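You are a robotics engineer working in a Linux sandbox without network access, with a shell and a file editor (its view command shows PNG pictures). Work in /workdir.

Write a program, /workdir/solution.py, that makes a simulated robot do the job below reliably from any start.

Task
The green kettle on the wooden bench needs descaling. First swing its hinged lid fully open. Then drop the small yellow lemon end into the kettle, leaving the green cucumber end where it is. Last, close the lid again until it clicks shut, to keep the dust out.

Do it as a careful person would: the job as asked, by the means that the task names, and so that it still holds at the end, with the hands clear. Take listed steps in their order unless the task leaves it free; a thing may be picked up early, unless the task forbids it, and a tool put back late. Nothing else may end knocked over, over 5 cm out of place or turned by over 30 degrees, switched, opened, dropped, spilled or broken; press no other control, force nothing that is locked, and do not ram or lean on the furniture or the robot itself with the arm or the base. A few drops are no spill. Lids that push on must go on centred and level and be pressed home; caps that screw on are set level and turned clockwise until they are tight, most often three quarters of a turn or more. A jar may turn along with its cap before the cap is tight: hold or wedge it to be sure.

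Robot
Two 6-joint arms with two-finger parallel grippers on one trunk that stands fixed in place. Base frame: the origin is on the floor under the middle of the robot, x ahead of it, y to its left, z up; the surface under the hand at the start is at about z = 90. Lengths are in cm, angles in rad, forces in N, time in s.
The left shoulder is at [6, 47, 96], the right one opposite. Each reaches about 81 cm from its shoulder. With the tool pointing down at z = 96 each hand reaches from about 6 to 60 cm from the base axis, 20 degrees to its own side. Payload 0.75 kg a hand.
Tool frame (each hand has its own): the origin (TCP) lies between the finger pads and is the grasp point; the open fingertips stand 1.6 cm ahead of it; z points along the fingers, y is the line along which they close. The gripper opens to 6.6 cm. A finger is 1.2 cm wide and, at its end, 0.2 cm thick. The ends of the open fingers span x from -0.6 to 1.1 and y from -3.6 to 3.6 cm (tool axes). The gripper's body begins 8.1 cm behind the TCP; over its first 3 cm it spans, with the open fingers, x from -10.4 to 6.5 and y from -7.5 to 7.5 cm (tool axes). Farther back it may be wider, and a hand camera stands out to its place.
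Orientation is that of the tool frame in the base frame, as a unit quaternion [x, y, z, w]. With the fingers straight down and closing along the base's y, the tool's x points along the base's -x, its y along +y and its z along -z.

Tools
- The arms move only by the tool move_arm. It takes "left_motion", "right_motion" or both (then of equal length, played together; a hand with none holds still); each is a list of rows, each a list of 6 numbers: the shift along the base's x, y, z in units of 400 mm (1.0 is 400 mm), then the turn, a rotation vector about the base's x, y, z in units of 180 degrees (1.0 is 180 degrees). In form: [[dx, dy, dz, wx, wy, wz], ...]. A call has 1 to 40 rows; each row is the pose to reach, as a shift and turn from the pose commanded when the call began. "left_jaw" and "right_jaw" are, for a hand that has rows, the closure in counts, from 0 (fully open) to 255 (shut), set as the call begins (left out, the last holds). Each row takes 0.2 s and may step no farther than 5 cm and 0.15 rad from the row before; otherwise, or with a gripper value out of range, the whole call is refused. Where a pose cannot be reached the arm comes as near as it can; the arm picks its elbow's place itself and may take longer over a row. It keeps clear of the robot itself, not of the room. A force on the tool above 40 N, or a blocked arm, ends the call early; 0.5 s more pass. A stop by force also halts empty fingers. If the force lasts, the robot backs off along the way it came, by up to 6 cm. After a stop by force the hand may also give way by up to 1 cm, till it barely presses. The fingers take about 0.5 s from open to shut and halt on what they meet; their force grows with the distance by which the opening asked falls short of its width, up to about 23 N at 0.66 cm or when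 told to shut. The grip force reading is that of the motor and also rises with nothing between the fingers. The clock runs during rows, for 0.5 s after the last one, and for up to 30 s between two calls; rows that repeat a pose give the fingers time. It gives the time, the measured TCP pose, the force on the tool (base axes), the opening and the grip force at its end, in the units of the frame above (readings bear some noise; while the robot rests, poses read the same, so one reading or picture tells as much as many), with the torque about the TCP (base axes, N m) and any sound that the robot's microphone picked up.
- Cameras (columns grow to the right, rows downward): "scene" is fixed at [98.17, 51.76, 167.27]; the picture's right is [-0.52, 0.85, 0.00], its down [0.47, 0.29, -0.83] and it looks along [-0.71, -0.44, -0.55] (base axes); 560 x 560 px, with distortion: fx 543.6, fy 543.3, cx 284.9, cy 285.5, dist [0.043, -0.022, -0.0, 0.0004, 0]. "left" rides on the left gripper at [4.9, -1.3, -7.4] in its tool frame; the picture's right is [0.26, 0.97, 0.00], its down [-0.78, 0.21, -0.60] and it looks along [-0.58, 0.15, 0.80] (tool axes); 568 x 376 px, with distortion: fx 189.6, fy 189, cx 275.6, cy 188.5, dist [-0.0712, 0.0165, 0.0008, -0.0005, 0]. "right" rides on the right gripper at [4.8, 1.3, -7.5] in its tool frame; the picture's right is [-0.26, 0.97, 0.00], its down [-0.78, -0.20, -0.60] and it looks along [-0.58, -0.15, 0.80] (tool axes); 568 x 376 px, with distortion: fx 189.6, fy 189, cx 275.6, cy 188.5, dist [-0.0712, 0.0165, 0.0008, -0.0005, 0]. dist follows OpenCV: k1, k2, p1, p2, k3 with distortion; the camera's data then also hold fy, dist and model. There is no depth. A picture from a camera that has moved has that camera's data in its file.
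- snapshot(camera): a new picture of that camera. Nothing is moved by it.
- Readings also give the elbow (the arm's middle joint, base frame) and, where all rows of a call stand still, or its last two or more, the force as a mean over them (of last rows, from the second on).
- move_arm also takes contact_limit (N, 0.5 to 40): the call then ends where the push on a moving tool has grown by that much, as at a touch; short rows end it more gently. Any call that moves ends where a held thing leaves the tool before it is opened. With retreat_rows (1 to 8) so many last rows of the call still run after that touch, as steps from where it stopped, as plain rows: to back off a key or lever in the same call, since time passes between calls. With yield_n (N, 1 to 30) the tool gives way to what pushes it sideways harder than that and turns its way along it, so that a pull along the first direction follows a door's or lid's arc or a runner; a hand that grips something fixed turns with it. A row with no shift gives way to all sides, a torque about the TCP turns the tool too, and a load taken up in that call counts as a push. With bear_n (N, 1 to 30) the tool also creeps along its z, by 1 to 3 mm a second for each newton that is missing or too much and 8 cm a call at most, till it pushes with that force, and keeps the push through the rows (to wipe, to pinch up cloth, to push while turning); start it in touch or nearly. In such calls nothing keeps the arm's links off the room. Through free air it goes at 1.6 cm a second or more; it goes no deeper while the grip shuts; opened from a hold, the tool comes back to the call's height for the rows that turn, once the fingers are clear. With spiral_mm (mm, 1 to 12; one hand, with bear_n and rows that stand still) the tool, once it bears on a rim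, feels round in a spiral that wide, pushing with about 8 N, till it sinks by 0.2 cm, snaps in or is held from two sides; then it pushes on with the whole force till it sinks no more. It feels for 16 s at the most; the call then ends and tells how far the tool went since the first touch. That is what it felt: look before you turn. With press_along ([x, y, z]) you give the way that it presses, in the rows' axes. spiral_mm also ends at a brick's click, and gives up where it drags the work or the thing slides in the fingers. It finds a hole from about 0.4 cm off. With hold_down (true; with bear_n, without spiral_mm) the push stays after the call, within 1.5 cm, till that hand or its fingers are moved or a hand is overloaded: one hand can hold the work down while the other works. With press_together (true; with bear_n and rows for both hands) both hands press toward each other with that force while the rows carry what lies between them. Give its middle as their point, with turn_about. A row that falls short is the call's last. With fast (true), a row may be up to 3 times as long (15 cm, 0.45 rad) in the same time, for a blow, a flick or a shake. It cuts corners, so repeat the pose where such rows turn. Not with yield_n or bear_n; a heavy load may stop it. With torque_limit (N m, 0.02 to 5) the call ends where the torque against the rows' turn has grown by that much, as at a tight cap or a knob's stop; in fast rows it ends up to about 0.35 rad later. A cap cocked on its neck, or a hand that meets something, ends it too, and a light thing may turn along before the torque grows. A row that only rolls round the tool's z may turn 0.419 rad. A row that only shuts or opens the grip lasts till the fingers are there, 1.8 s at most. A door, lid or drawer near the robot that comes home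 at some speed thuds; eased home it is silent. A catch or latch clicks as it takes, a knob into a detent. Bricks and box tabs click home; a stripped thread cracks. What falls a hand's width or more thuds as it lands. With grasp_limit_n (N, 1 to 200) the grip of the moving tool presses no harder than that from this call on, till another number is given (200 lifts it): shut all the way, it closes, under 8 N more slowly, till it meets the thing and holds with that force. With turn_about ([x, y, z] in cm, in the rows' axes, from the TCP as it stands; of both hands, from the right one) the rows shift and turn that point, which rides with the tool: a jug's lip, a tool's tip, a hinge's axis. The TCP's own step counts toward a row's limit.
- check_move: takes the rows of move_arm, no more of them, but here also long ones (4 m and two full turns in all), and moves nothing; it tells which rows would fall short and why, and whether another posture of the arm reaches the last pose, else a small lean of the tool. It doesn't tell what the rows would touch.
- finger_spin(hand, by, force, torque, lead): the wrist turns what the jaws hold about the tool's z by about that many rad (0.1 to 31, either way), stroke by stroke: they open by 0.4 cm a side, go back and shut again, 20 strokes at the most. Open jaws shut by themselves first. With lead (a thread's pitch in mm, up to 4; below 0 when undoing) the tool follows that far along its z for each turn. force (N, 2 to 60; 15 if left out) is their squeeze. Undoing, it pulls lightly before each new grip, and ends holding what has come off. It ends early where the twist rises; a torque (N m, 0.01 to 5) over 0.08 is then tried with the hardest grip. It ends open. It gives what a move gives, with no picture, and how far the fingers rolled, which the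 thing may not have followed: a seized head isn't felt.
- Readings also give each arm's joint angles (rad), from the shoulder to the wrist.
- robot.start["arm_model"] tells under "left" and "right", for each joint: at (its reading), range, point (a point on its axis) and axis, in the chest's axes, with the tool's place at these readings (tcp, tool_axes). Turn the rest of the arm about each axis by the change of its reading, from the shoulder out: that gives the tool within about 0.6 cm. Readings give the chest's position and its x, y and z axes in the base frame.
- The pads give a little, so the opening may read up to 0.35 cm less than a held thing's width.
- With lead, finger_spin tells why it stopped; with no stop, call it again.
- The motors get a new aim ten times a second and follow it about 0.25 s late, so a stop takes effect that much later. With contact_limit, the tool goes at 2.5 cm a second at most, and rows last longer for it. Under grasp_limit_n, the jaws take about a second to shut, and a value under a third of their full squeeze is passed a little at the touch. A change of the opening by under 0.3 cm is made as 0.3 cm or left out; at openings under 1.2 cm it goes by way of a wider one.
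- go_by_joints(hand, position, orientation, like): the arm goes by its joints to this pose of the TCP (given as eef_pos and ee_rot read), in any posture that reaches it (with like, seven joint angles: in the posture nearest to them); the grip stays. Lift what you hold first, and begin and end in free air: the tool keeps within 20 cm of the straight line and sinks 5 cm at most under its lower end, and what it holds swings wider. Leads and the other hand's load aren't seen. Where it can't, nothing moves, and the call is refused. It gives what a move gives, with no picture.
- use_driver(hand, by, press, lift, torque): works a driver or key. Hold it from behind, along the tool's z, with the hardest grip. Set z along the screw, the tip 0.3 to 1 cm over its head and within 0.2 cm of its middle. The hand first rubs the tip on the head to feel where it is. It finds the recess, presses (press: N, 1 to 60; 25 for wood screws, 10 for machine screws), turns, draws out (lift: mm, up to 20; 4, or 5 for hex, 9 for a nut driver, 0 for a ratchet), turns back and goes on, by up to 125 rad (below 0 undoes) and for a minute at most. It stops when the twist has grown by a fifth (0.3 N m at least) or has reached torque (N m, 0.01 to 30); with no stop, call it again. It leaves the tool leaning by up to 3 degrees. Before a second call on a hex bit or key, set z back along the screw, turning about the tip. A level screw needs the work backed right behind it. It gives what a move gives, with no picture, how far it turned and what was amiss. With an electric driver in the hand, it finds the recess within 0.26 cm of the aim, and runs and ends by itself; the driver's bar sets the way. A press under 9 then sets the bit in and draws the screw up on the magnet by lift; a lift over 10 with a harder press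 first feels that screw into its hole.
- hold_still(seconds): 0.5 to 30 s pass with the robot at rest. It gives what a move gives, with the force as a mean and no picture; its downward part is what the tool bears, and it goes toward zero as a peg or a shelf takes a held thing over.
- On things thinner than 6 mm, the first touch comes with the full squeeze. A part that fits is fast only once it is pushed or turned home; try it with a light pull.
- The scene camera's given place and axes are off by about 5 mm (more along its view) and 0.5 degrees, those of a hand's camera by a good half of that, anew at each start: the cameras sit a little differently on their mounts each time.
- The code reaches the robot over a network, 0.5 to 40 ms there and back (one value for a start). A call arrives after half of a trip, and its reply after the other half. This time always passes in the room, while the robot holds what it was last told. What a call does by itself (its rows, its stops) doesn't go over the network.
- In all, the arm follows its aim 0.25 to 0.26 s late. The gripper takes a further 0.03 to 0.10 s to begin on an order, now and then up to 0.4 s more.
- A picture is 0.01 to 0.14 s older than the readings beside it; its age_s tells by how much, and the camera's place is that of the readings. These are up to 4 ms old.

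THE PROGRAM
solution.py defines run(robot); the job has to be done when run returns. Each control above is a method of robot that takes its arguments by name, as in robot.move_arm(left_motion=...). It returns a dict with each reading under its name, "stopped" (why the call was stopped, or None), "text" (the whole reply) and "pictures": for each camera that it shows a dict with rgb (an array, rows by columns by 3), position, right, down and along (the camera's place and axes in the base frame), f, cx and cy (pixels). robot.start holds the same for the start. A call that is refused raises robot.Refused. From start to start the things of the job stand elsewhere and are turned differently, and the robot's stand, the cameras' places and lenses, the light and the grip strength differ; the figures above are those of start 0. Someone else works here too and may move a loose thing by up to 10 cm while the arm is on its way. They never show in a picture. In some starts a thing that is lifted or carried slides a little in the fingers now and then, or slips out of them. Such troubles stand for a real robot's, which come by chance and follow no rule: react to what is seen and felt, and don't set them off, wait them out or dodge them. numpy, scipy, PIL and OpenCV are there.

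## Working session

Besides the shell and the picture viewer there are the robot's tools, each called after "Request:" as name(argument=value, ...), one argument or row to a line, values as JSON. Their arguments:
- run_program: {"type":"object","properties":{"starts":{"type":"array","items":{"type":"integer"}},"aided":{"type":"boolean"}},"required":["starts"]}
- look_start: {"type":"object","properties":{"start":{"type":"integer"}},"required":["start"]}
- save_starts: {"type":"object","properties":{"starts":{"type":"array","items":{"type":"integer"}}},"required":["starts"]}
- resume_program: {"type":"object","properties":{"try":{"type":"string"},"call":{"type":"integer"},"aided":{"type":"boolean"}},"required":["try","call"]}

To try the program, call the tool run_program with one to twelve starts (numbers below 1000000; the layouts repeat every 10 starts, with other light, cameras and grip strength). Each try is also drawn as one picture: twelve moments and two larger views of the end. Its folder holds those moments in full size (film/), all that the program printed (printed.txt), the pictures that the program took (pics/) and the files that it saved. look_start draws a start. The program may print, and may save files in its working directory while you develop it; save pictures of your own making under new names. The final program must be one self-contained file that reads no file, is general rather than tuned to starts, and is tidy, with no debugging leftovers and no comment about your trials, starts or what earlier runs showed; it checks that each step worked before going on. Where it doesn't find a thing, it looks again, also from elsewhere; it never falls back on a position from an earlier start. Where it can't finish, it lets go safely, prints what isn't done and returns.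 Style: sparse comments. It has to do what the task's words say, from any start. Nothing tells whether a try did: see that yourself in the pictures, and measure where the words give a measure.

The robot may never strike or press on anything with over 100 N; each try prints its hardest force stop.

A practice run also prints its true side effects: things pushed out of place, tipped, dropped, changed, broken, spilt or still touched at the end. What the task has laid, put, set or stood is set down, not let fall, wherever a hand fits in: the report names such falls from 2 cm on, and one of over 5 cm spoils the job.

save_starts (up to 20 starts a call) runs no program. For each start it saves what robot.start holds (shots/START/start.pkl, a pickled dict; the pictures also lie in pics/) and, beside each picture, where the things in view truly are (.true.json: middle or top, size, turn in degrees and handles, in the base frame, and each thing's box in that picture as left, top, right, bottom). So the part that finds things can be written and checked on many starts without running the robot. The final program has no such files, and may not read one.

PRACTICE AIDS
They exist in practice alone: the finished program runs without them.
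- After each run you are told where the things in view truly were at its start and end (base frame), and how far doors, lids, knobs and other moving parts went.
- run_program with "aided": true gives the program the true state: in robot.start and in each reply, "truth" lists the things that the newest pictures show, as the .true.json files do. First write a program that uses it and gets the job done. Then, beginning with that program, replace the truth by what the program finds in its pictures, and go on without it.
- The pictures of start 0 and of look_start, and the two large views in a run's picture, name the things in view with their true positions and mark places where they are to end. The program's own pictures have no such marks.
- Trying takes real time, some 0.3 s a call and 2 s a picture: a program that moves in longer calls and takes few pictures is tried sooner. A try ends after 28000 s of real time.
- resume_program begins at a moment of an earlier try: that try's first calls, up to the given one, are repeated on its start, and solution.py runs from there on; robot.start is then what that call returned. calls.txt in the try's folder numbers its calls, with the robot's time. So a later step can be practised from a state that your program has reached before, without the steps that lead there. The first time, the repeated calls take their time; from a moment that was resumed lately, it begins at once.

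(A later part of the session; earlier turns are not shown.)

View /tmp/m0.png

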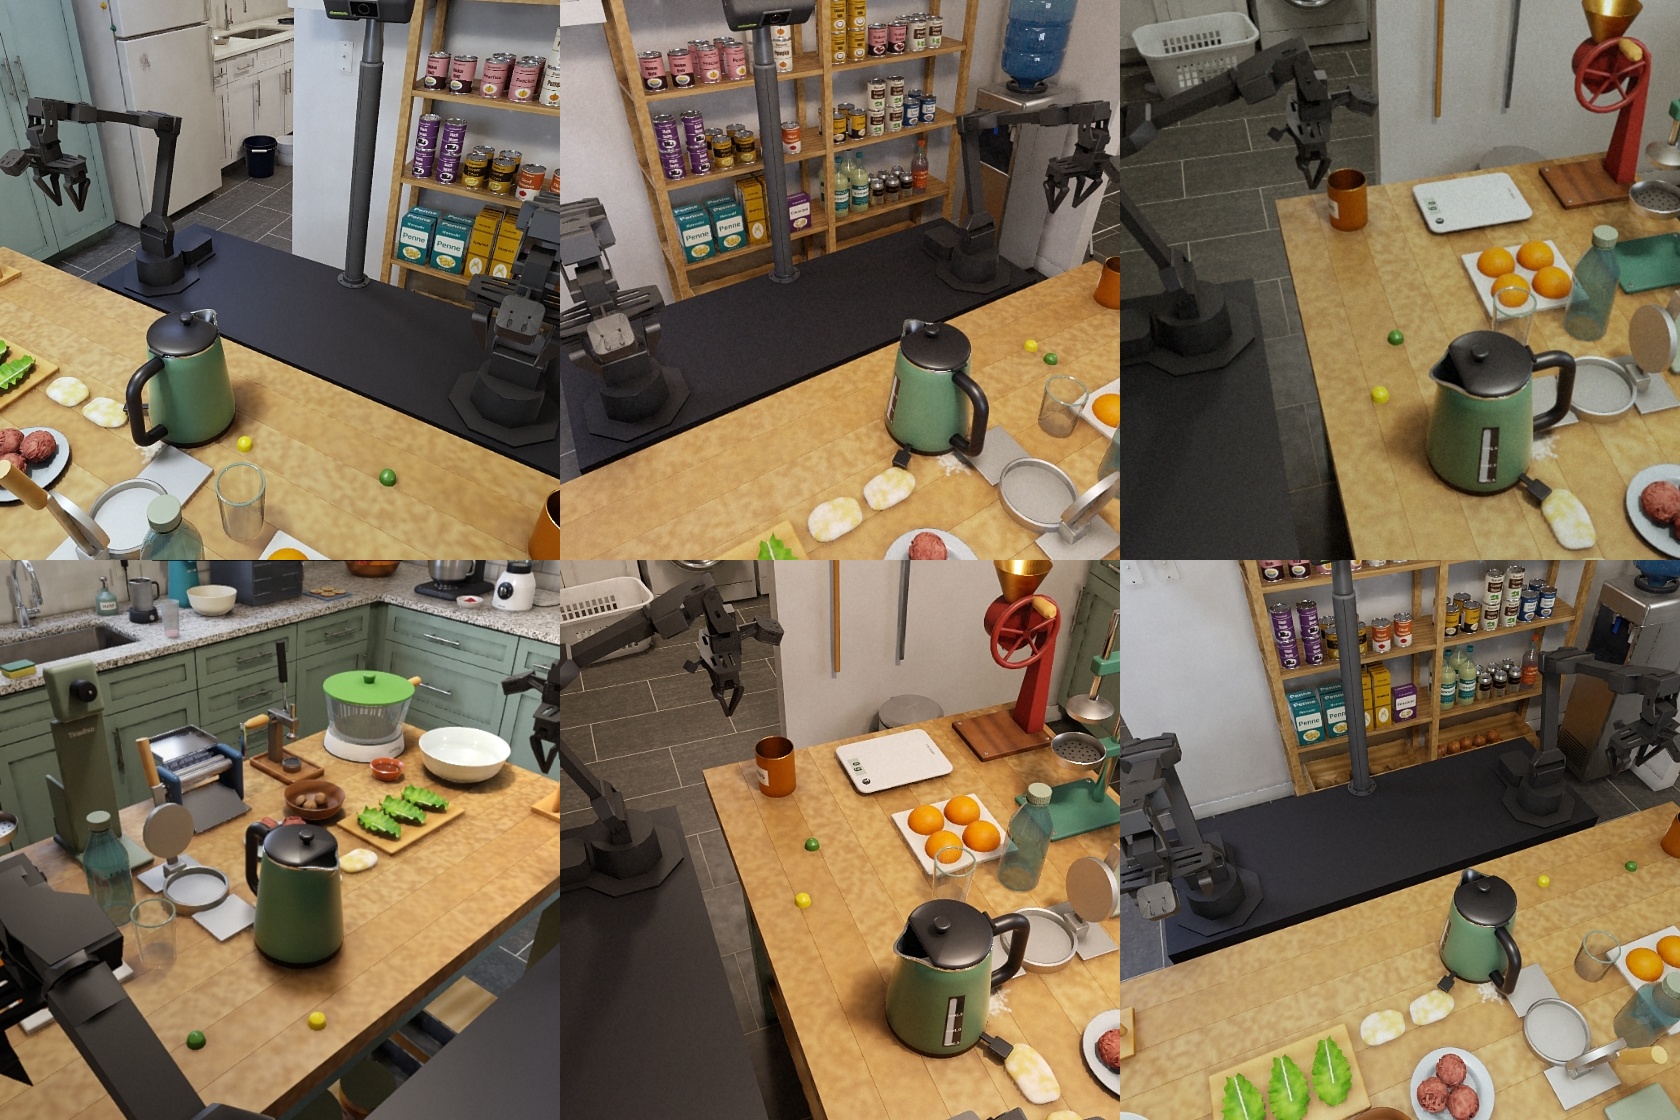

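View /tmp/m1.png

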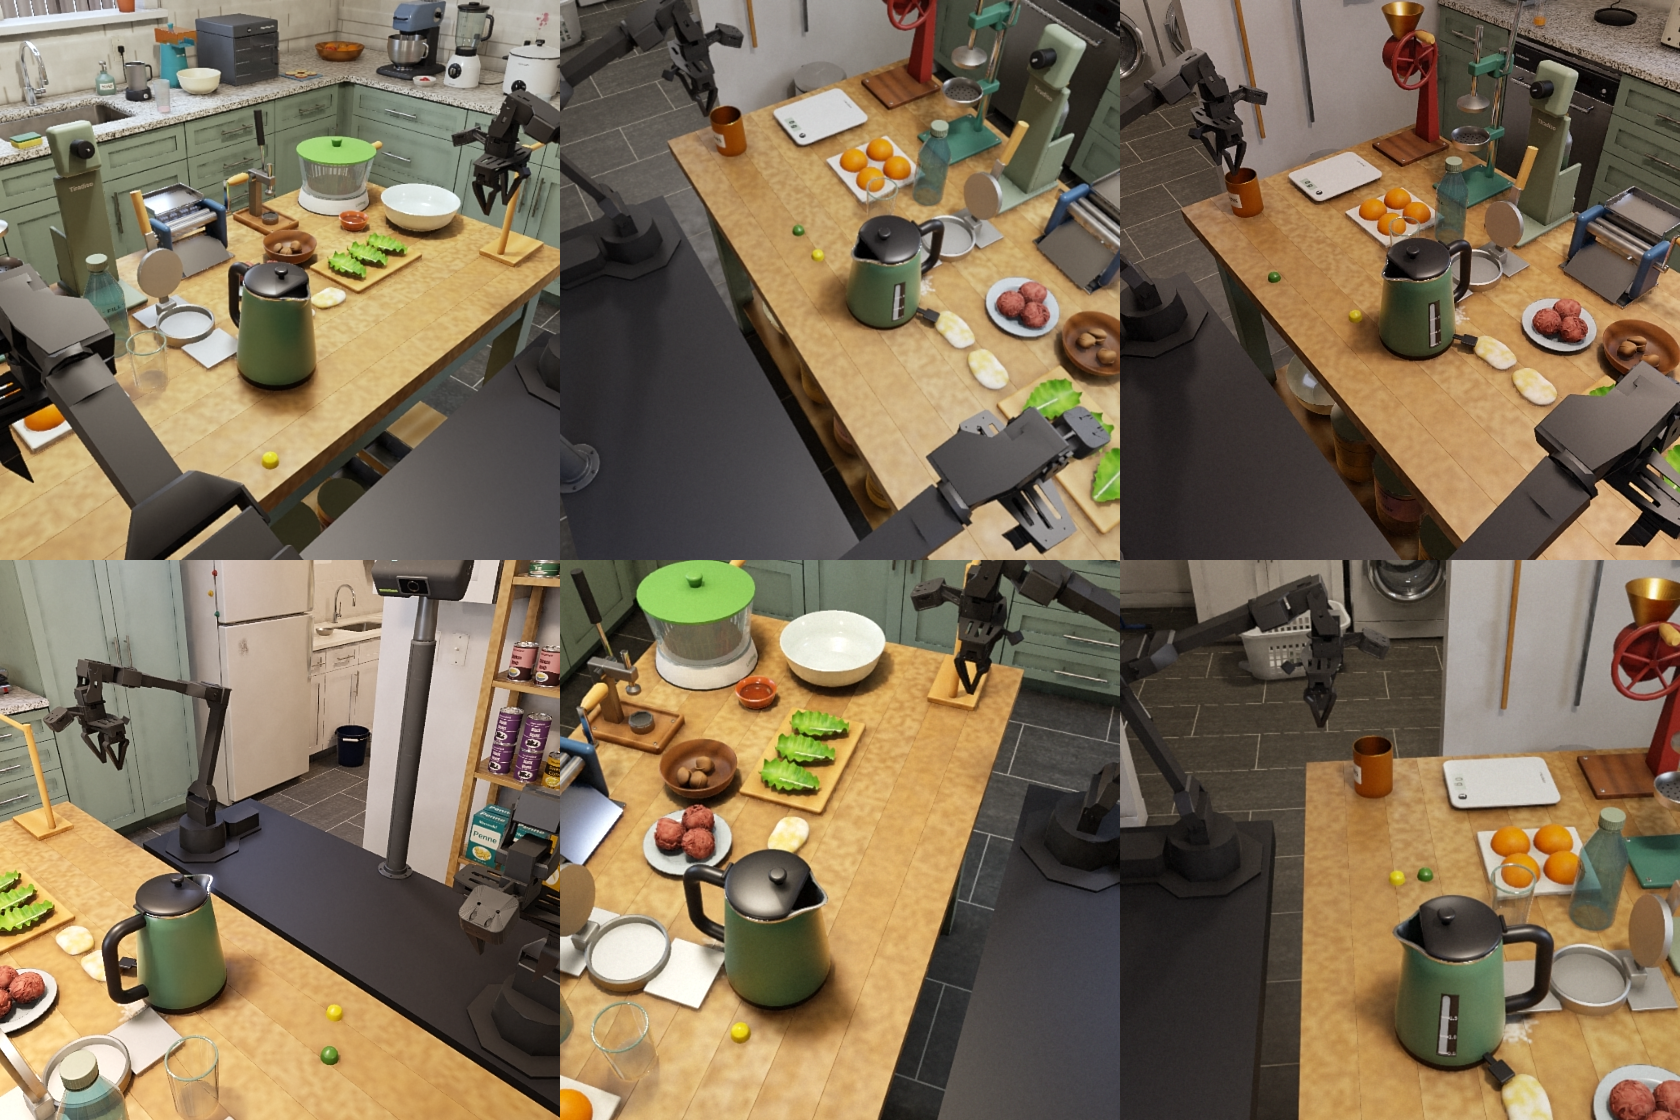

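```bash
cd /workdir; python3 -c "
import json,pickle,numpy as np
for s in range(20):
    T={}
    for c in ('scene','left','right'):
        for t in json.load(open(f'shots/{s}/pics/000_{c}.true.json'))['things']:
            T.setdefault(t['name'],t)
    d=pickle.load(open(f'shots/{s}/start.pkl','rb'))
    print(s,'cam',d['pictures']['scene']['position'],d['pictures']['scene']['f'],d['pictures']['scene']['rgb'].shape,'L',d['left_eef_pos'],d['chest position'], d['pictures']['left']['f'])
    for n in ('kettle','kettle lid','lemon end','cucumber end'):
        t=T.get(n)
        if t: print('    ',n,{k:v for k,v in t.items() if k not in('name','box','moves','tilt')})
    if s<10: print('    others',[(n,t['centre']) for n,t in T.items() if n not in ('kettle','kettle lid','lemon end','cucumber end') and t['centre'][1]>-30 and t['centre'][0]<72])
"
python3 -c "
from PIL import Image
import json
im=Image.new('RGB',(400*4,400*3))
for s in range(12):
    t=[t for t in json.load(open(f'shots/{s}/pics/000_scene.true.json'))['things'] if t['name']=='kettle lid'][0]
    b=t['box'];cx=(b[0]+b[2])//2;cy=(b[1]+b[3])//2
    im.paste(Image.open(f'shots/{s}/pics/000_scene.png').crop((cx-66,cy-50,cx+67,cy+83)).resize((400,400),Image.BICUBIC),(400*(s%4),400*(s//4)))
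im.save('/tmp/m0.png')
"
```

```text
0 cam [ 98.17  51.76 167.27] 543.6 (560, 560, 3) L [30.07, 47.04, 115.82] [0.02, -0.0, 96.0] 189.6
     kettle {'centre': [49.4, -1.0, 99.8], 'size': [21.9, 15.6, 19.6], 'yaw': 0.0, 'foot_top_z': [90.0, 109.6], 'handles': [[58.8, -1.0, 101.3]]}
     kettle lid {'centre': [46.6, -1.0, 109.9], 'handles': [[45.0, -1.0, 112.2]], 'axis': [0.0, 1.0, 0.0], 'pivot': [52.4, -1.0, 109.9], 'now': -0.0, 'shut_open': [0.0, 82.0]}
     lemon end {'centre': [46.9, 11.2, 90.9], 'size': [3.0, 3.0, 1.8], 'yaw': -73.0, 'foot_top_z': [90.0, 91.8]}
     cucumber end {'centre': [40.0, 35.2, 90.9], 'size': [3.0, 3.0, 1.8], 'yaw': 90.0, 'foot_top_z': [90.0, 91.8]}
    others [('coffee bean tin', [39.0, 61.0, 95.0]), ('kitchen scale tare button', [56.4, 53.5, 91.9]), ('pasta dough piece', [54.5, -25.5, 90.8]), ('orange half', [63.0, 38.0, 93.0]), ('kitchen scale', [65.0, 59.0, 90.9])]
1 cam [ 96.11 -47.15 171.32] 527.8 (560, 560, 3) L [30.06, 47.03, 115.86] [-0.01, 0.0, 96.01] 189.6
     kettle {'centre': [49.4, -1.0, 99.8], 'size': [21.9, 15.6, 19.6], 'yaw': 0.0, 'foot_top_z': [90.0, 109.6], 'handles': [[58.8, -1.0, 101.3]]}
     kettle lid {'centre': [46.6, -1.0, 109.9], 'handles': [[45.0, -1.0, 112.2]], 'axis': [0.0, 1.0, 0.0], 'pivot': [52.4, -1.0, 109.9], 'now': -0.0, 'shut_open': [0.0, 82.0]}
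     lemon end {'centre': [41.4, 31.5, 90.9], 'size': [3.0, 3.0, 1.8], 'yaw': 61.0, 'foot_top_z': [90.0, 91.8]}
     cucumber end {'centre': [46.5, 32.0, 90.9], 'size': [3.0, 3.0, 1.8], 'yaw': 90.0, 'foot_top_z': [90.0, 91.8]}
    others [('coffee bean tin', [39.0, 61.0, 95.0]), ('kitchen scale tare button', [56.4, 53.5, 91.9]), ('pasta dough piece', [54.5, -25.5, 90.8]), ('orange half', [63.0, 38.0, 93.0]), ('kitchen scale', [65.0, 59.0, 90.9])]
2 cam [ 18.18 -59.75 184.66] 755.7 (560, 560, 3) L [30.01, 46.99, 115.82] [0.01, -0.01, 96.0] 189.6
     kettle {'centre': [49.4, 4.0, 99.8], 'size': [21.9, 15.6, 19.6], 'yaw': 0.0, 'foot_top_z': [90.0, 109.6], 'handles': [[58.8, 4.0, 101.3]]}
     kettle lid {'centre': [46.6, 4.0, 109.9], 'handles': [[45.0, 4.0, 112.2]], 'axis': [0.0, 1.0, 0.0], 'pivot': [52.4, 4.0, 109.9], 'now': -0.0, 'shut_open': [0.0, 82.0]}
     lemon end {'centre': [34.4, 18.2, 90.9], 'size': [3.0, 3.0, 1.8], 'yaw': -87.0, 'foot_top_z': [90.0, 91.8]}
     cucumber end {'centre': [40.0, 30.0, 90.9], 'size': [3.0, 3.0, 1.8], 'yaw': 90.0, 'foot_top_z': [90.0, 91.8]}
    others [('coffee bean tin', [39.0, 66.0, 95.0]), ('kitchen scale tare button', [56.4, 58.5, 91.9]), ('orange half', [63.0, 43.0, 93.0]), ('juice glass', [59.0, 24.5, 94.8]), ('pasta dough piece', [54.5, -20.5, 90.8])]
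3 cam [-14.66  59.13 168.28] 654.3 (560, 560, 3) L [30.03, 47.03, 115.82] [-0.01, -0.0, 96.0] 189.6
     kettle {'centre': [49.4, -1.0, 99.8], 'size': [21.9, 15.6, 19.6], 'yaw': 0.0, 'foot_top_z': [90.0, 109.6], 'handles': [[58.8, -1.0, 101.3]]}
     kettle lid {'centre': [46.6, -1.0, 109.9], 'handles': [[45.0, -1.0, 112.2]], 'axis': [0.0, 1.0, 0.0], 'pivot': [52.4, -1.0, 109.9], 'now': -0.0, 'shut_open': [0.0, 82.0]}
     lemon end {'centre': [30.6, 9.9, 90.9], 'size': [3.0, 3.0, 1.8], 'yaw': 4.0, 'foot_top_z': [90.0, 91.8]}
     cucumber end {'centre': [40.0, 25.5, 90.9], 'size': [3.0, 3.0, 1.8], 'yaw': 90.0, 'foot_top_z': [90.0, 91.8]}
    others [('coffee bean tin', [39.0, 61.0, 95.0]), ('kitchen scale tare button', [56.4, 53.5, 91.9]), ('pasta dough piece', [54.5, -25.5, 90.8]), ('orange half', [63.0, 38.0, 93.0]), ('kitchen scale', [65.0, 59.0, 90.9])]
4 cam [ 13.35 -60.31 182.81] 679.7 (560, 560, 3) L [30.06, 46.99, 115.81] [-0.01, -0.0, 96.0] 189.6
     kettle {'centre': [49.4, -11.0, 99.8], 'size': [21.9, 15.6, 19.6], 'yaw': 0.0, 'foot_top_z': [90.0, 109.6], 'handles': [[58.8, -11.0, 101.3]]}
     kettle lid {'centre': [46.6, -11.0, 109.9], 'handles': [[45.0, -11.0, 112.2]], 'axis': [0.0, 1.0, 0.0], 'pivot': [52.4, -11.0, 109.9], 'now': -0.0, 'shut_open': [0.0, 82.0]}
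     lemon end {'centre': [33.9, 17.8, 90.9], 'size': [3.0, 3.0, 1.8], 'yaw': 15.0, 'foot_top_z': [90.0, 91.8]}
     cucumber end {'centre': [40.0, 30.8, 90.9], 'size': [3.0, 3.0, 1.8], 'yaw': 90.0, 'foot_top_z': [90.0, 91.8]}
    others [('coffee bean tin', [39.0, 51.0, 95.0]), ('kitchen scale tare button', [56.4, 43.5, 91.9]), ('kettle switch', [51.8, -20.7, 92.2]), ('kitchen scale', [65.0, 49.0, 90.9]), ('orange half', [63.0, 28.0, 93.0])]
5 cam [ 89.41 -29.43 185.67] 480.9 (560, 560, 3) L [30.02, 47.0, 115.86] [0.0, -0.01, 96.0] 189.6
     kettle {'centre': [49.4, 4.0, 99.8], 'size': [21.9, 15.6, 19.6], 'yaw': 0.0, 'foot_top_z': [90.0, 109.6], 'handles': [[58.8, 4.0, 101.3]]}
     kettle lid {'centre': [46.6, 4.0, 109.9], 'handles': [[45.0, 4.0, 112.2]], 'axis': [0.0, 1.0, 0.0], 'pivot': [52.4, 4.0, 109.9], 'now': -0.0, 'shut_open': [0.0, 82.0]}
     lemon end {'centre': [35.9, 28.2, 90.9], 'size': [3.0, 3.0, 1.8], 'yaw': 5.0, 'foot_top_z': [90.0, 91.8]}
     cucumber end {'centre': [40.0, 50.8, 90.9], 'size': [3.0, 3.0, 1.8], 'yaw': 90.0, 'foot_top_z': [90.0, 91.8]}
    others [('coffee bean tin', [39.0, 66.0, 95.0]), ('kitchen scale tare button', [56.4, 58.5, 91.9]), ('orange half', [63.0, 43.0, 93.0]), ('juice glass', [59.0, 24.5, 94.8]), ('pasta dough piece', [54.5, -20.5, 90.8])]
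6 cam [-17.46  59.97 165.2 ] 583.4 (560, 560, 3) L [30.03, 46.96, 115.82] [0.0, -0.01, 96.0] 189.6
     kettle {'centre': [49.4, -1.0, 99.8], 'size': [21.9, 15.6, 19.6], 'yaw': 0.0, 'foot_top_z': [90.0, 109.6], 'handles': [[58.8, -1.0, 101.3]]}
     kettle lid {'centre': [46.6, -1.0, 109.9], 'handles': [[45.0, -1.0, 112.2]], 'axis': [0.0, 1.0, 0.0], 'pivot': [52.4, -1.0, 109.9], 'now': -0.0, 'shut_open': [0.0, 82.0]}
     lemon end {'centre': [29.3, 16.5, 90.9], 'size': [3.0, 3.0, 1.8], 'yaw': 112.0, 'foot_top_z': [90.0, 91.8]}
     cucumber end {'centre': [34.3, 32.0, 90.9], 'size': [3.0, 3.0, 1.8], 'yaw': 90.0, 'foot_top_z': [90.0, 91.8]}
    others [('coffee bean tin', [39.0, 61.0, 95.0]), ('kitchen scale tare button', [56.4, 53.5, 91.9]), ('pasta dough piece', [54.5, -25.5, 90.8]), ('orange half', [63.0, 38.0, 93.0]), ('kitchen scale', [65.0, 59.0, 90.9])]
7 cam [  4.88 -53.15 184.93] 540.2 (560, 560, 3) L [30.06, 47.02, 115.76] [-0.0, -0.0, 96.0] 189.6
     kettle {'centre': [49.4, -1.0, 99.8], 'size': [21.9, 15.6, 19.6], 'yaw': 0.0, 'foot_top_z': [90.0, 109.6], 'handles': [[58.8, -1.0, 101.3]]}
     kettle lid {'centre': [46.6, -1.0, 109.9], 'handles': [[45.0, -1.0, 112.2]], 'axis': [0.0, 1.0, 0.0], 'pivot': [52.4, -1.0, 109.9], 'now': -0.0, 'shut_open': [0.0, 82.0]}
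     lemon end {'centre': [40.2, 16.5, 90.9], 'size': [3.0, 3.0, 1.8], 'yaw': -96.0, 'foot_top_z': [90.0, 91.8]}
     cucumber end {'centre': [40.0, 25.4, 90.9], 'size': [3.0, 3.0, 1.8], 'yaw': 90.0, 'foot_top_z': [90.0, 91.8]}
    others [('coffee bean tin', [39.0, 61.0, 95.0]), ('kitchen scale tare button', [56.4, 53.5, 91.9]), ('orange half', [63.0, 38.0, 93.0]), ('pasta dough piece', [54.5, -25.5, 90.8]), ('kitchen scale', [65.0, 59.0, 90.9])]
8 cam [ -4.26 -57.51 175.75] 566.6 (560, 560, 3) L [30.01, 47.02, 115.81] [-0.01, -0.0, 96.01] 189.6
     kettle {'centre': [49.4, 4.0, 99.8], 'size': [21.9, 15.6, 19.6], 'yaw': 0.0, 'foot_top_z': [90.0, 109.6], 'handles': [[58.8, 4.0, 101.3]]}
     kettle lid {'centre': [46.6, 4.0, 109.9], 'handles': [[45.0, 4.0, 112.2]], 'axis': [0.0, 1.0, 0.0], 'pivot': [52.4, 4.0, 109.9], 'now': -0.0, 'shut_open': [0.0, 82.0]}
     lemon end {'centre': [38.6, 15.3, 90.9], 'size': [3.0, 3.0, 1.8], 'yaw': -13.0, 'foot_top_z': [90.0, 91.8]}
     cucumber end {'centre': [31.1, 37.0, 90.9], 'size': [3.0, 3.0, 1.8], 'yaw': 90.0, 'foot_top_z': [90.0, 91.8]}
    others [('coffee bean tin', [39.0, 66.0, 95.0]), ('kitchen scale tare button', [56.4, 58.5, 91.9]), ('orange half', [63.0, 43.0, 93.0]), ('juice glass', [59.0, 24.5, 94.8]), ('pasta dough piece', [54.5, -20.5, 90.8])]
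9 cam [ 84.57  62.6  161.46] 538.1 (560, 560, 3) L [30.01, 46.99, 115.83] [0.0, 0.02, 96.02] 189.6
     kettle {'centre': [49.4, -1.0, 99.8], 'size': [21.9, 15.6, 19.6], 'yaw': 0.0, 'foot_top_z': [90.0, 109.6], 'handles': [[58.8, -1.0, 101.3]]}
     kettle lid {'centre': [46.6, -1.0, 109.9], 'handles': [[45.0, -1.0, 112.2]], 'axis': [0.0, 1.0, 0.0], 'pivot': [52.4, -1.0, 109.9], 'now': -0.0, 'shut_open': [0.0, 82.0]}
     lemon end {'centre': [32.9, 23.5, 90.9], 'size': [3.0, 3.0, 1.8], 'yaw': -166.0, 'foot_top_z': [90.0, 91.8]}
     cucumber end {'centre': [40.0, 28.4, 90.9], 'size': [3.0, 3.0, 1.8], 'yaw': 90.0, 'foot_top_z': [90.0, 91.8]}
    others [('coffee bean tin', [39.0, 61.0, 95.0]), ('kitchen scale tare button', [56.4, 53.5, 91.9]), ('pasta dough piece', [54.5, -25.5, 90.8]), ('orange half', [63.0, 38.0, 93.0]), ('kitchen scale', [65.0, 59.0, 90.9])]
10 cam [ 16.48  54.62 187.85] 755.7 (560, 560, 3) L [30.06, 47.06, 115.81] [-0.01, -0.01, 96.01] 189.6
     kettle {'centre': [49.4, -1.0, 99.8], 'size': [21.9, 15.6, 19.6], 'yaw': 0.0, 'foot_top_z': [90.0, 109.6], 'handles': [[58.8, -1.0, 101.3]]}
     kettle lid {'centre': [46.6, -1.0, 109.9], 'handles': [[45.0, -1.0, 112.2]], 'axis': [0.0, 1.0, 0.0], 'pivot': [52.4, -1.0, 109.9], 'now': -0.0, 'shut_open': [0.0, 82.0]}
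     lemon end {'centre': [46.9, 11.2, 90.9], 'size': [3.0, 3.0, 1.8], 'yaw': -73.0, 'foot_top_z': [90.0, 91.8]}
     cucumber end {'centre': [40.0, 35.2, 90.9], 'size': [3.0, 3.0, 1.8], 'yaw': 90.0, 'foot_top_z': [90.0, 91.8]}
11 cam [ 33.08 -69.11 177.7 ] 755.7 (560, 560, 3) L [30.05, 47.04, 115.86] [-0.02, -0.01, 96.0] 189.6
     kettle {'centre': [49.4, -1.0, 99.8], 'size': [21.9, 15.6, 19.6], 'yaw': 0.0, 'foot_top_z': [90.0, 109.6], 'handles': [[58.8, -1.0, 101.3]]}
     kettle lid {'centre': [46.6, -1.0, 109.9], 'handles': [[45.0, -1.0, 112.2]], 'axis': [0.0, 1.0, 0.0], 'pivot': [52.4, -1.0, 109.9], 'now': -0.0, 'shut_open': [0.0, 82.0]}
     lemon end {'centre': [41.4, 31.5, 90.9], 'size': [3.0, 3.0, 1.8], 'yaw': 61.0, 'foot_top_z': [90.0, 91.8]}
     cucumber end {'centre': [46.5, 32.0, 90.9], 'size': [3.0, 3.0, 1.8], 'yaw': 90.0, 'foot_top_z': [90.0, 91.8]}
12 cam [ 19.73 -54.06 189.62] 755.7 (560, 560, 3) L [29.99, 47.0, 115.82] [0.01, 0.01, 96.0] 189.6
     kettle {'centre': [49.4, 4.0, 99.8], 'size': [21.9, 15.6, 19.6], 'yaw': 0.0, 'foot_top_z': [90.0, 109.6], 'handles': [[58.8, 4.0, 101.3]]}
     kettle lid {'centre': [46.6, 4.0, 109.9], 'handles': [[45.0, 4.0, 112.2]], 'axis': [0.0, 1.0, 0.0], 'pivot': [52.4, 4.0, 109.9], 'now': -0.0, 'shut_open': [0.0, 82.0]}
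     lemon end {'centre': [34.4, 18.2, 90.9], 'size': [3.0, 3.0, 1.8], 'yaw': -87.0, 'foot_top_z': [90.0, 91.8]}
     cucumber end {'centre': [40.0, 30.0, 90.9], 'size': [3.0, 3.0, 1.8], 'yaw': 90.0, 'foot_top_z': [90.0, 91.8]}
13 cam [ 78.25 -64.9  163.46] 593.3 (560, 560, 3) L [30.03, 47.04, 115.81] [0.0, 0.0, 96.0] 189.6
     kettle {'centre': [49.4, -1.0, 99.8], 'size': [21.9, 15.6, 19.6], 'yaw': 0.0, 'foot_top_z': [90.0, 109.6], 'handles': [[58.8, -1.0, 101.3]]}
     kettle lid {'centre': [46.6, -1.0, 109.9], 'handles': [[45.0, -1.0, 112.2]], 'axis': [0.0, 1.0, 0.0], 'pivot': [52.4, -1.0, 109.9], 'now': -0.0, 'shut_open': [0.0, 82.0]}
     lemon end {'centre': [30.6, 9.9, 90.9], 'size': [3.0, 3.0, 1.8], 'yaw': 4.0, 'foot_top_z': [90.0, 91.8]}
     cucumber end {'centre': [40.0, 25.5, 90.9], 'size': [3.0, 3.0, 1.8], 'yaw': 90.0, 'foot_top_z': [90.0, 91.8]}
14 cam [ 58.23  68.32 173.76] 586.8 (560, 560, 3) L [30.07, 46.98, 115.81] [-0.01, 0.0, 96.01] 189.6
     kettle {'centre': [49.4, -11.0, 99.8], 'size': [21.9, 15.6, 19.6], 'yaw': 0.0, 'foot_top_z': [90.0, 109.6], 'handles': [[58.8, -11.0, 101.3]]}
     kettle lid {'centre': [46.6, -11.0, 109.9], 'handles': [[45.0, -11.0, 112.2]], 'axis': [0.0, 1.0, 0.0], 'pivot': [52.4, -11.0, 109.9], 'now': -0.0, 'shut_open': [0.0, 82.0]}
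     lemon end {'centre': [33.9, 17.8, 90.9], 'size': [3.0, 3.0, 1.8], 'yaw': 15.0, 'foot_top_z': [90.0, 91.8]}
     cucumber end {'centre': [40.0, 30.8, 90.9], 'size': [3.0, 3.0, 1.8], 'yaw': 90.0, 'foot_top_z': [90.0, 91.8]}
15 cam [ 59.84  69.97 171.82] 656.4 (560, 560, 3) L [30.04, 47.0, 115.86] [-0.0, -0.01, 96.02] 189.6
     kettle {'centre': [49.4, 4.0, 99.8], 'size': [21.9, 15.6, 19.6], 'yaw': 0.0, 'foot_top_z': [90.0, 109.6], 'handles': [[58.8, 4.0, 101.3]]}
     kettle lid {'centre': [46.6, 4.0, 109.9], 'handles': [[45.0, 4.0, 112.2]], 'axis': [0.0, 1.0, 0.0], 'pivot': [52.4, 4.0, 109.9], 'now': -0.0, 'shut_open': [0.0, 82.0]}
     lemon end {'centre': [35.9, 28.2, 90.9], 'size': [3.0, 3.0, 1.8], 'yaw': 5.0, 'foot_top_z': [90.0, 91.8]}
     cucumber end {'centre': [40.0, 50.8, 90.9], 'size': [3.0, 3.0, 1.8], 'yaw': 90.0, 'foot_top_z': [90.0, 91.8]}
16 cam [  3.95  57.67 182.29] 541.4 (560, 560, 3) L [30.02, 46.95, 115.82] [-0.0, -0.0, 96.02] 189.6
     kettle {'centre': [49.4, -1.0, 99.8], 'size': [21.9, 15.6, 19.6], 'yaw': 0.0, 'foot_top_z': [90.0, 109.6], 'handles': [[58.8, -1.0, 101.3]]}
     kettle lid {'centre': [46.6, -1.0, 109.9], 'handles': [[45.0, -1.0, 112.2]], 'axis': [0.0, 1.0, 0.0], 'pivot': [52.4, -1.0, 109.9], 'now': -0.0, 'shut_open': [0.0, 82.0]}
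     lemon end {'centre': [29.3, 16.5, 90.9], 'size': [3.0, 3.0, 1.8], 'yaw': 112.0, 'foot_top_z': [90.0, 91.8]}
     cucumber end {'centre': [34.3, 32.0, 90.9], 'size': [3.0, 3.0, 1.8], 'yaw': 90.0, 'foot_top_z': [90.0, 91.8]}
17 cam [ -9.46  58.48 170.36] 607.9 (560, 560, 3) L [30.04, 47.02, 115.75] [-0.01, -0.0, 95.99] 189.6
     kettle {'centre': [49.4, -1.0, 99.8], 'size': [21.9, 15.6, 19.6], 'yaw': 0.0, 'foot_top_z': [90.0, 109.6], 'handles': [[58.8, -1.0, 101.3]]}
     kettle lid {'centre': [46.6, -1.0, 109.9], 'handles': [[45.0, -1.0, 112.2]], 'axis': [0.0, 1.0, 0.0], 'pivot': [52.4, -1.0, 109.9], 'now': -0.0, 'shut_open': [0.0, 82.0]}
     lemon end {'centre': [40.2, 16.5, 90.9], 'size': [3.0, 3.0, 1.8], 'yaw': -96.0, 'foot_top_z': [90.0, 91.8]}
     cucumber end {'centre': [40.0, 25.4, 90.9], 'size': [3.0, 3.0, 1.8], 'yaw': 90.0, 'foot_top_z': [90.0, 91.8]}
18 cam [ 59.06  71.07 170.67] 675.8 (560, 560, 3) L [30.0, 47.03, 115.8] [0.0, 0.01, 96.0] 189.6
     kettle {'centre': [49.4, 4.0, 99.8], 'size': [21.9, 15.6, 19.6], 'yaw': 0.0, 'foot_top_z': [90.0, 109.6], 'handles': [[58.8, 4.0, 101.3]]}
     kettle lid {'centre': [46.6, 4.0, 109.9], 'handles': [[45.0, 4.0, 112.2]], 'axis': [0.0, 1.0, 0.0], 'pivot': [52.4, 4.0, 109.9], 'now': -0.0, 'shut_open': [0.0, 82.0]}
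     lemon end {'centre': [38.6, 15.3, 90.9], 'size': [3.0, 3.0, 1.8], 'yaw': -13.0, 'foot_top_z': [90.0, 91.8]}
     cucumber end {'centre': [31.1, 37.0, 90.9], 'size': [3.0, 3.0, 1.8], 'yaw': 90.0, 'foot_top_z': [90.0, 91.8]}
19 cam [ 27.21 -52.24 191.95] 755.7 (560, 560, 3) L [30.01, 47.0, 115.85] [0.01, 0.0, 95.99] 189.6
     kettle {'centre': [49.4, -1.0, 99.8], 'size': [21.9, 15.6, 19.6], 'yaw': 0.0, 'foot_top_z': [90.0, 109.6], 'handles': [[58.8, -1.0, 101.3]]}
     kettle lid {'centre': [46.6, -1.0, 109.9], 'handles': [[45.0, -1.0, 112.2]], 'axis': [0.0, 1.0, 0.0], 'pivot': [52.4, -1.0, 109.9], 'now': -0.0, 'shut_open': [0.0, 82.0]}
     lemon end {'centre': [32.9, 23.5, 90.9], 'size': [3.0, 3.0, 1.8], 'yaw': -166.0, 'foot_top_z': [90.0, 91.8]}
     cucumber end {'centre': [40.0, 28.4, 90.9], 'size': [3.0, 3.0, 1.8], 'yaw': 90.0, 'foot_top_z': [90.0, 91.8]}
```

View /tmp/m0.png

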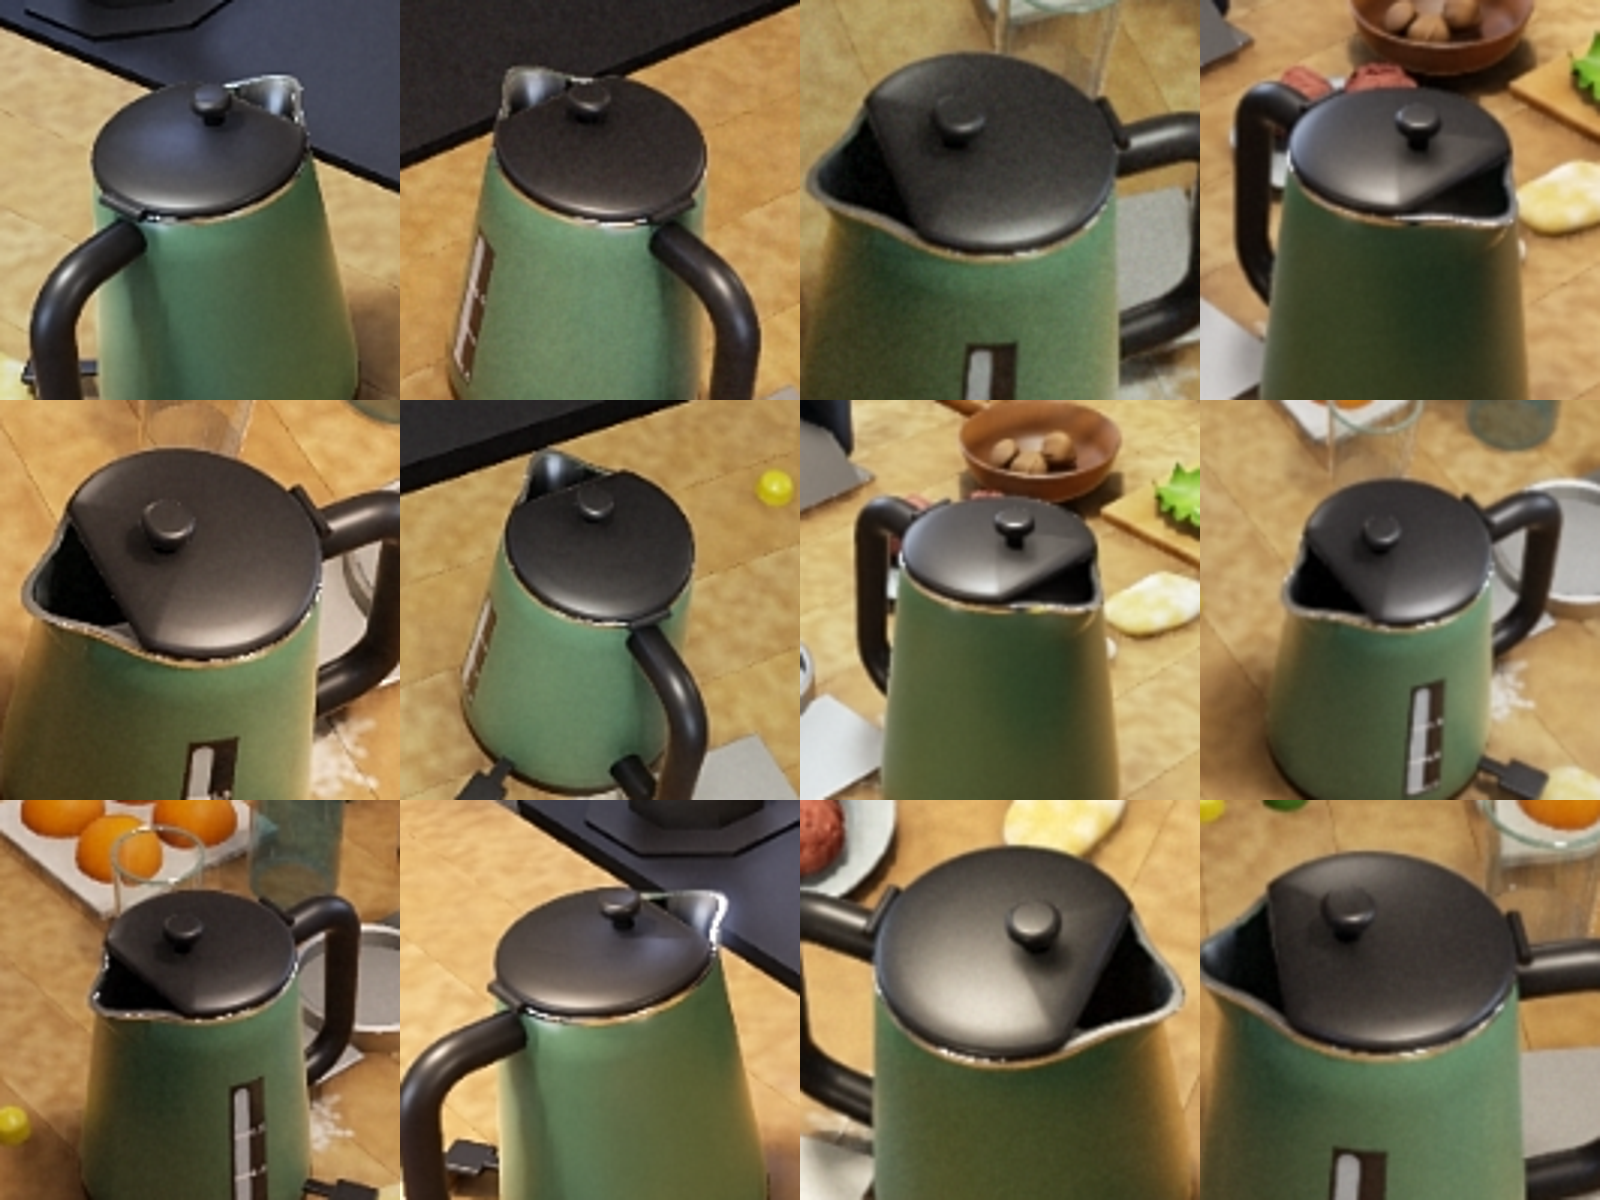

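```bash
mkdir -p /workdir/dev; cd /workdir/dev; cat > kin.py <<'EOF'
import numpy as np, pickle
from scipy.spatial.transform import Rotation as Rot
from scipy.optimize import least_squares
S=pickle.load(open('/workdir/shots/0/start.pkl','rb'))
M=S['arm_model']; CH=np.array([0,0,96.])
def fk(hand,q,pts=False):
    m=M[hand]; R=np.eye(3); t=np.zeros(3); P=[]
    for i in range(7):
        a=np.array(m['axis'][i],float); p=np.array(m['point'][i])
        P.append(R@p+t+CH)
        if np.linalg.norm(a)<.5: continue
        r=Rot.from_rotvec(a/np.linalg.norm(a)*(q[i]-m['at'][i])).as_matrix()
        t=t+R@(p-r@p); R=R@r
    T=R@np.array(m['tool_axes']).T
    if pts: return R@np.array(m['tcp'])+t+CH,T,P
    return R@np.array(m['tcp'])+t+CH,T
def ik(hand,p,R,q0=None):
    m=M[hand]; idx=[0,1,3,4,5,6]
    q0=np.array(m['at'] if q0 is None else q0,float); rg=np.array(m['range'])[idx]
    def f(x):
        q=q0.copy(); q[idx]=x; pp,RR=fk(hand,q)
        return np.r_[pp-p,20*Rot.from_matrix(RR@R.T).as_rotvec()]
    r=least_squares(f,np.clip(q0[idx],rg[:,0]+1e-4,rg[:,1]-1e-4),bounds=(rg[:,0],rg[:,1]))
    q=q0.copy(); q[idx]=r.x
    return q,np.linalg.norm(r.fun)
def tool(az,pitch,roll=0):
    az,pitch,roll=np.radians([az,pitch,roll])
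    z=np.array([np.cos(pitch)*np.cos(az),np.cos(pitch)*np.sin(az),-np.sin(pitch)])
    y=np.array([-np.sin(az),np.cos(az),0]); x=np.cross(y,z)
    return np.c_[x,y,z]@Rot.from_rotvec([0,0,roll]).as_matrix()
if __name__=='__main__':
    np.set_printoptions(precision=2,suppress=True)
    for hand,ky,sg in (('left',0,-1),):
      for az,pitch,roll in ((90,0,0),(90,10,0),(80,10,0),(100,10,0),(90,20,0),(90,10,170),(90,10,-170)):
        print(hand,az,pitch,roll); q=None
        for a in (0,20,40,60,82):
            r=Rot.from_rotvec([0,np.radians(a),0]).as_matrix()
            p=np.array([52.4,ky,109.9])+r@np.array([-7.4,0,2.3])
            q,e=ik(hand,p,r@tool(sg*az,pitch,roll),q)
            print('  ',a,q,round(e,2))
EOF
python3 kin.py
```

```text
left 90 0 0
   0 [ 0.61  0.46  0.    1.39  1.75  0.99 -1.9 ] 0.0
   20 [ 0.59  0.47  0.    1.28  1.69  0.99 -1.44] 0.0
   40 [ 0.57  0.53  0.    1.13  1.62  1.   -0.97] 0.0
   60 [ 0.54  0.62  0.    0.94  1.56  1.03 -0.51] 0.0
   82 [0.52 0.76 0.   0.67 1.5  1.06 0.01] 0.0
left 90 10 0
   0 [ 0.61  0.44  0.    1.3   1.47  0.94 -1.65] 0.0
   20 [ 0.58  0.5   0.    1.12  1.41  1.05 -1.18] 0.0
   40 [ 0.55  0.62  0.    0.88  1.39  1.15 -0.73] 0.0
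   60 [ 0.52  0.8   0.    0.54  1.4   1.23 -0.25] 0.0
   82 [0.49 1.01 0.   0.2  1.43 1.25 0.25] 1.02
left 80 10 0
   0 [ 0.66  0.35  0.    1.44  1.55  0.72 -1.7 ] 0.0
   20 [ 0.63  0.4   0.    1.24  1.34  0.84 -1.12] 0.0
   40 [ 0.58  0.53  0.    0.97  1.23  1.01 -0.61] 0.0
   60 [ 0.54  0.75  0.    0.54  1.19  1.2  -0.09] 0.0
   82 [0.5  0.96 0.   0.2  1.24 1.28 0.38] 1.75
left 100 10 0
   0 [ 0.58  0.55  0.    1.11  1.42  1.16 -1.6 ] 0.0
   20 [ 0.55  0.63  0.    0.94  1.46  1.24 -1.19] 0.0
   40 [ 0.53  0.74  0.    0.73  1.52  1.29 -0.78] 0.0
   60 [ 0.51  0.91  0.    0.44  1.57  1.29 -0.34] 0.0
   82 [0.49 1.07 0.   0.2  1.62 1.23 0.11] 0.6
left 90 20 0
   0 [ 0.63  0.44  0.    1.18  1.18  0.97 -1.39] 0.0
   20 [ 0.59  0.57  0.    0.9   1.17  1.17 -0.94] 0.0
   40 [ 0.54  0.83  0.    0.41  1.21  1.37 -0.43] 0.0
   60 [ 0.51  0.97  0.    0.2   1.33  1.39 -0.06] 1.77
   82 [0.49 1.02 0.   0.2  1.48 1.34 0.23] 3.37
left 90 10 170
   0 [0.61 0.44 0.   1.3  1.48 0.94 1.66] 0.0
   20 [0.58 0.5  0.   1.12 1.41 1.05 2.13] 0.0
   40 [0.55 0.62 0.   0.88 1.39 1.15 2.59] 0.0
   60 [0.52 0.79 0.   0.57 1.4  1.23 3.05] 0.08
   82 [0.51 0.73 0.   0.84 1.66 1.15 3.05] 4.08
left 90 10 -170
   0 [0.61 0.44 0.   1.3  1.48 0.94 1.31] 0.0
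   20 [0.58 0.5  0.   1.12 1.41 1.05 1.78] 0.0
   40 [0.55 0.62 0.   0.88 1.39 1.15 2.24] 0.0
   60 [0.52 0.8  0.   0.55 1.4  1.23 2.72] 0.0
   82 [0.5  0.89 0.   0.45 1.49 1.22 3.05] 1.43
```

```bash
cd /workdir; cat > dev/base.py <<'EOF'
import numpy as np, pickle, cv2
from scipy.spatial.transform import Rotation as Rot
np.set_printoptions(precision=2,suppress=True,linewidth=200)
def tool(az,pitch,roll=0):
    az,pitch,roll=np.radians([az,pitch,roll])
    z=np.array([np.cos(pitch)*np.cos(az),np.cos(pitch)*np.sin(az),-np.sin(pitch)])
    y=np.array([-np.sin(az),np.cos(az),0]); x=np.cross(y,z)
    return np.c_[x,y,z]@Rot.from_rotvec([0,0,roll]).as_matrix()
class Bot:
    def __init__(s,robot):
        s.r=robot; s.st=dict(robot.start); s.log=[]; s.shots=[]
    def pose(s,h):
        return np.array(s.st[h+'_eef_pos'],float),Rot.from_quat(s.st[h+'_ee_rot']).as_matrix()
    def upd(s,r):
        s.st.update(r); return r
    def show(s,h,tag=''):
        t=s.st
        print(f"{tag:10s} t={t['t']:.1f}",h,np.array(t[h+'_eef_pos']),'F',np.array(t[h+'_force']),'T',np.array(t[h+'_ft_torque']),'op',t[h+'_opening'],t[h+'_grip_force'],'q',np.array(t[h+'_joint angles']),t['stopped'] or '',[l for l in t['text'].split('\n') if not l.startswith(('left_','right_','chest','t:'))])
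    def path(s,h,poses,jaw=None,step=4.,rs=.14,hold=0,**k):
        p0,R0=s.pose(h); rows=[]; pa,Ra=p0,R0
        for p,R in poses:
            p=np.array(p,float); R=Ra if R is None else R
            w=Rot.from_matrix(R@Ra.T).as_rotvec()
            n=max(1,int(np.ceil(max(np.linalg.norm(p-pa)/step,np.linalg.norm(w)/rs))))
            for i in range(1,n+1):
                Ri=Rot.from_rotvec(w*i/n).as_matrix()@Ra
                rows.append((pa+(p-pa)*i/n,Ri))
            pa,Ra=p,R
        rows+= [rows[-1]]*hold
        pa,Ra=p0,R0
        for i in range(0,len(rows),40):
            ch=rows[i:i+40]
            m=[list(map(float,np.r_[(p-pa)/40,Rot.from_matrix(R@Ra.T).as_rotvec()/np.pi])) for p,R in ch]
            a={h+'_motion':m}
            if jaw is not None: a[h+'_jaw']=int(jaw)
            r=s.upd(s.r.move_arm(**a,**k))
            if r['stopped']: break
            pa,Ra=ch[-1]
        return r
    def go(s,h,p,R=None,**k): return s.path(h,[(p,R)],**k)
    def jaw(s,h,v,n=3,**k):
        return s.upd(s.r.move_arm(**{h+'_motion':[[0]*6]*n,h+'_jaw':int(v)},**k))
    def snap(s,c):
        r=s.upd(s.r.snapshot(camera=c)); s.shots.append((c,r)); return r['pictures'][c]
    def save(s):
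        pickle.dump(s.shots,open('shots.pkl','wb'))
EOF
cat dev/base.py > solution.py; cat >> solution.py <<'EOF'
def run(robot):
    b=Bot(robot)
    T={t['name']:t for t in robot.start['truth']} if isinstance(robot.start['truth'],list) else None
    print(robot.start['truth'] if T is None else list(T))
    k=np.array(T['kettle lid']['handles'][0])
    h='left'
    r=b.go(h,k+[-12,16,12],tool(-52,50)); b.show(h,'v1'); print(r.keys(), r['pictures'].keys()); print(r['text'])
    b.snap(h); b.snap('scene')
    b.go(h,k+[-5,7,8],tool(-52,40)); b.show(h,'v2'); b.snap(h)
    b.go(h,k+[0,12,5],tool(-90,15)); b.show(h,'v3'); b.snap(h); b.snap('scene')
    b.go(h,k+[0,6,1],tool(-90,10)); b.show(h,'v4'); b.snap(h)
    b.go(h,k+[0,12,8],tool(-90,15))
    b.go(h,k+[0,12,8],tool(-90,15,-90)); b.show(h,'v5'); b.snap(h)
    b.go(h,k+[0,12,8],tool(-90,15,-170)); b.show(h,'v6'); b.snap(h)
    b.go(h,k+[0,6,4],tool(-90,15,-170)); b.show(h,'v7'); b.snap(h); b.snap('scene')
    h='right'
    b.go(h,k+[-8,-14,8],tool(60,40)); b.show(h,'r1'); b.snap(h)
    b.go(h,k+[-3,-8,4],tool(70,20)); b.show(h,'r2'); b.snap(h)
    b.save()
EOF
```

```text
(no output)
```

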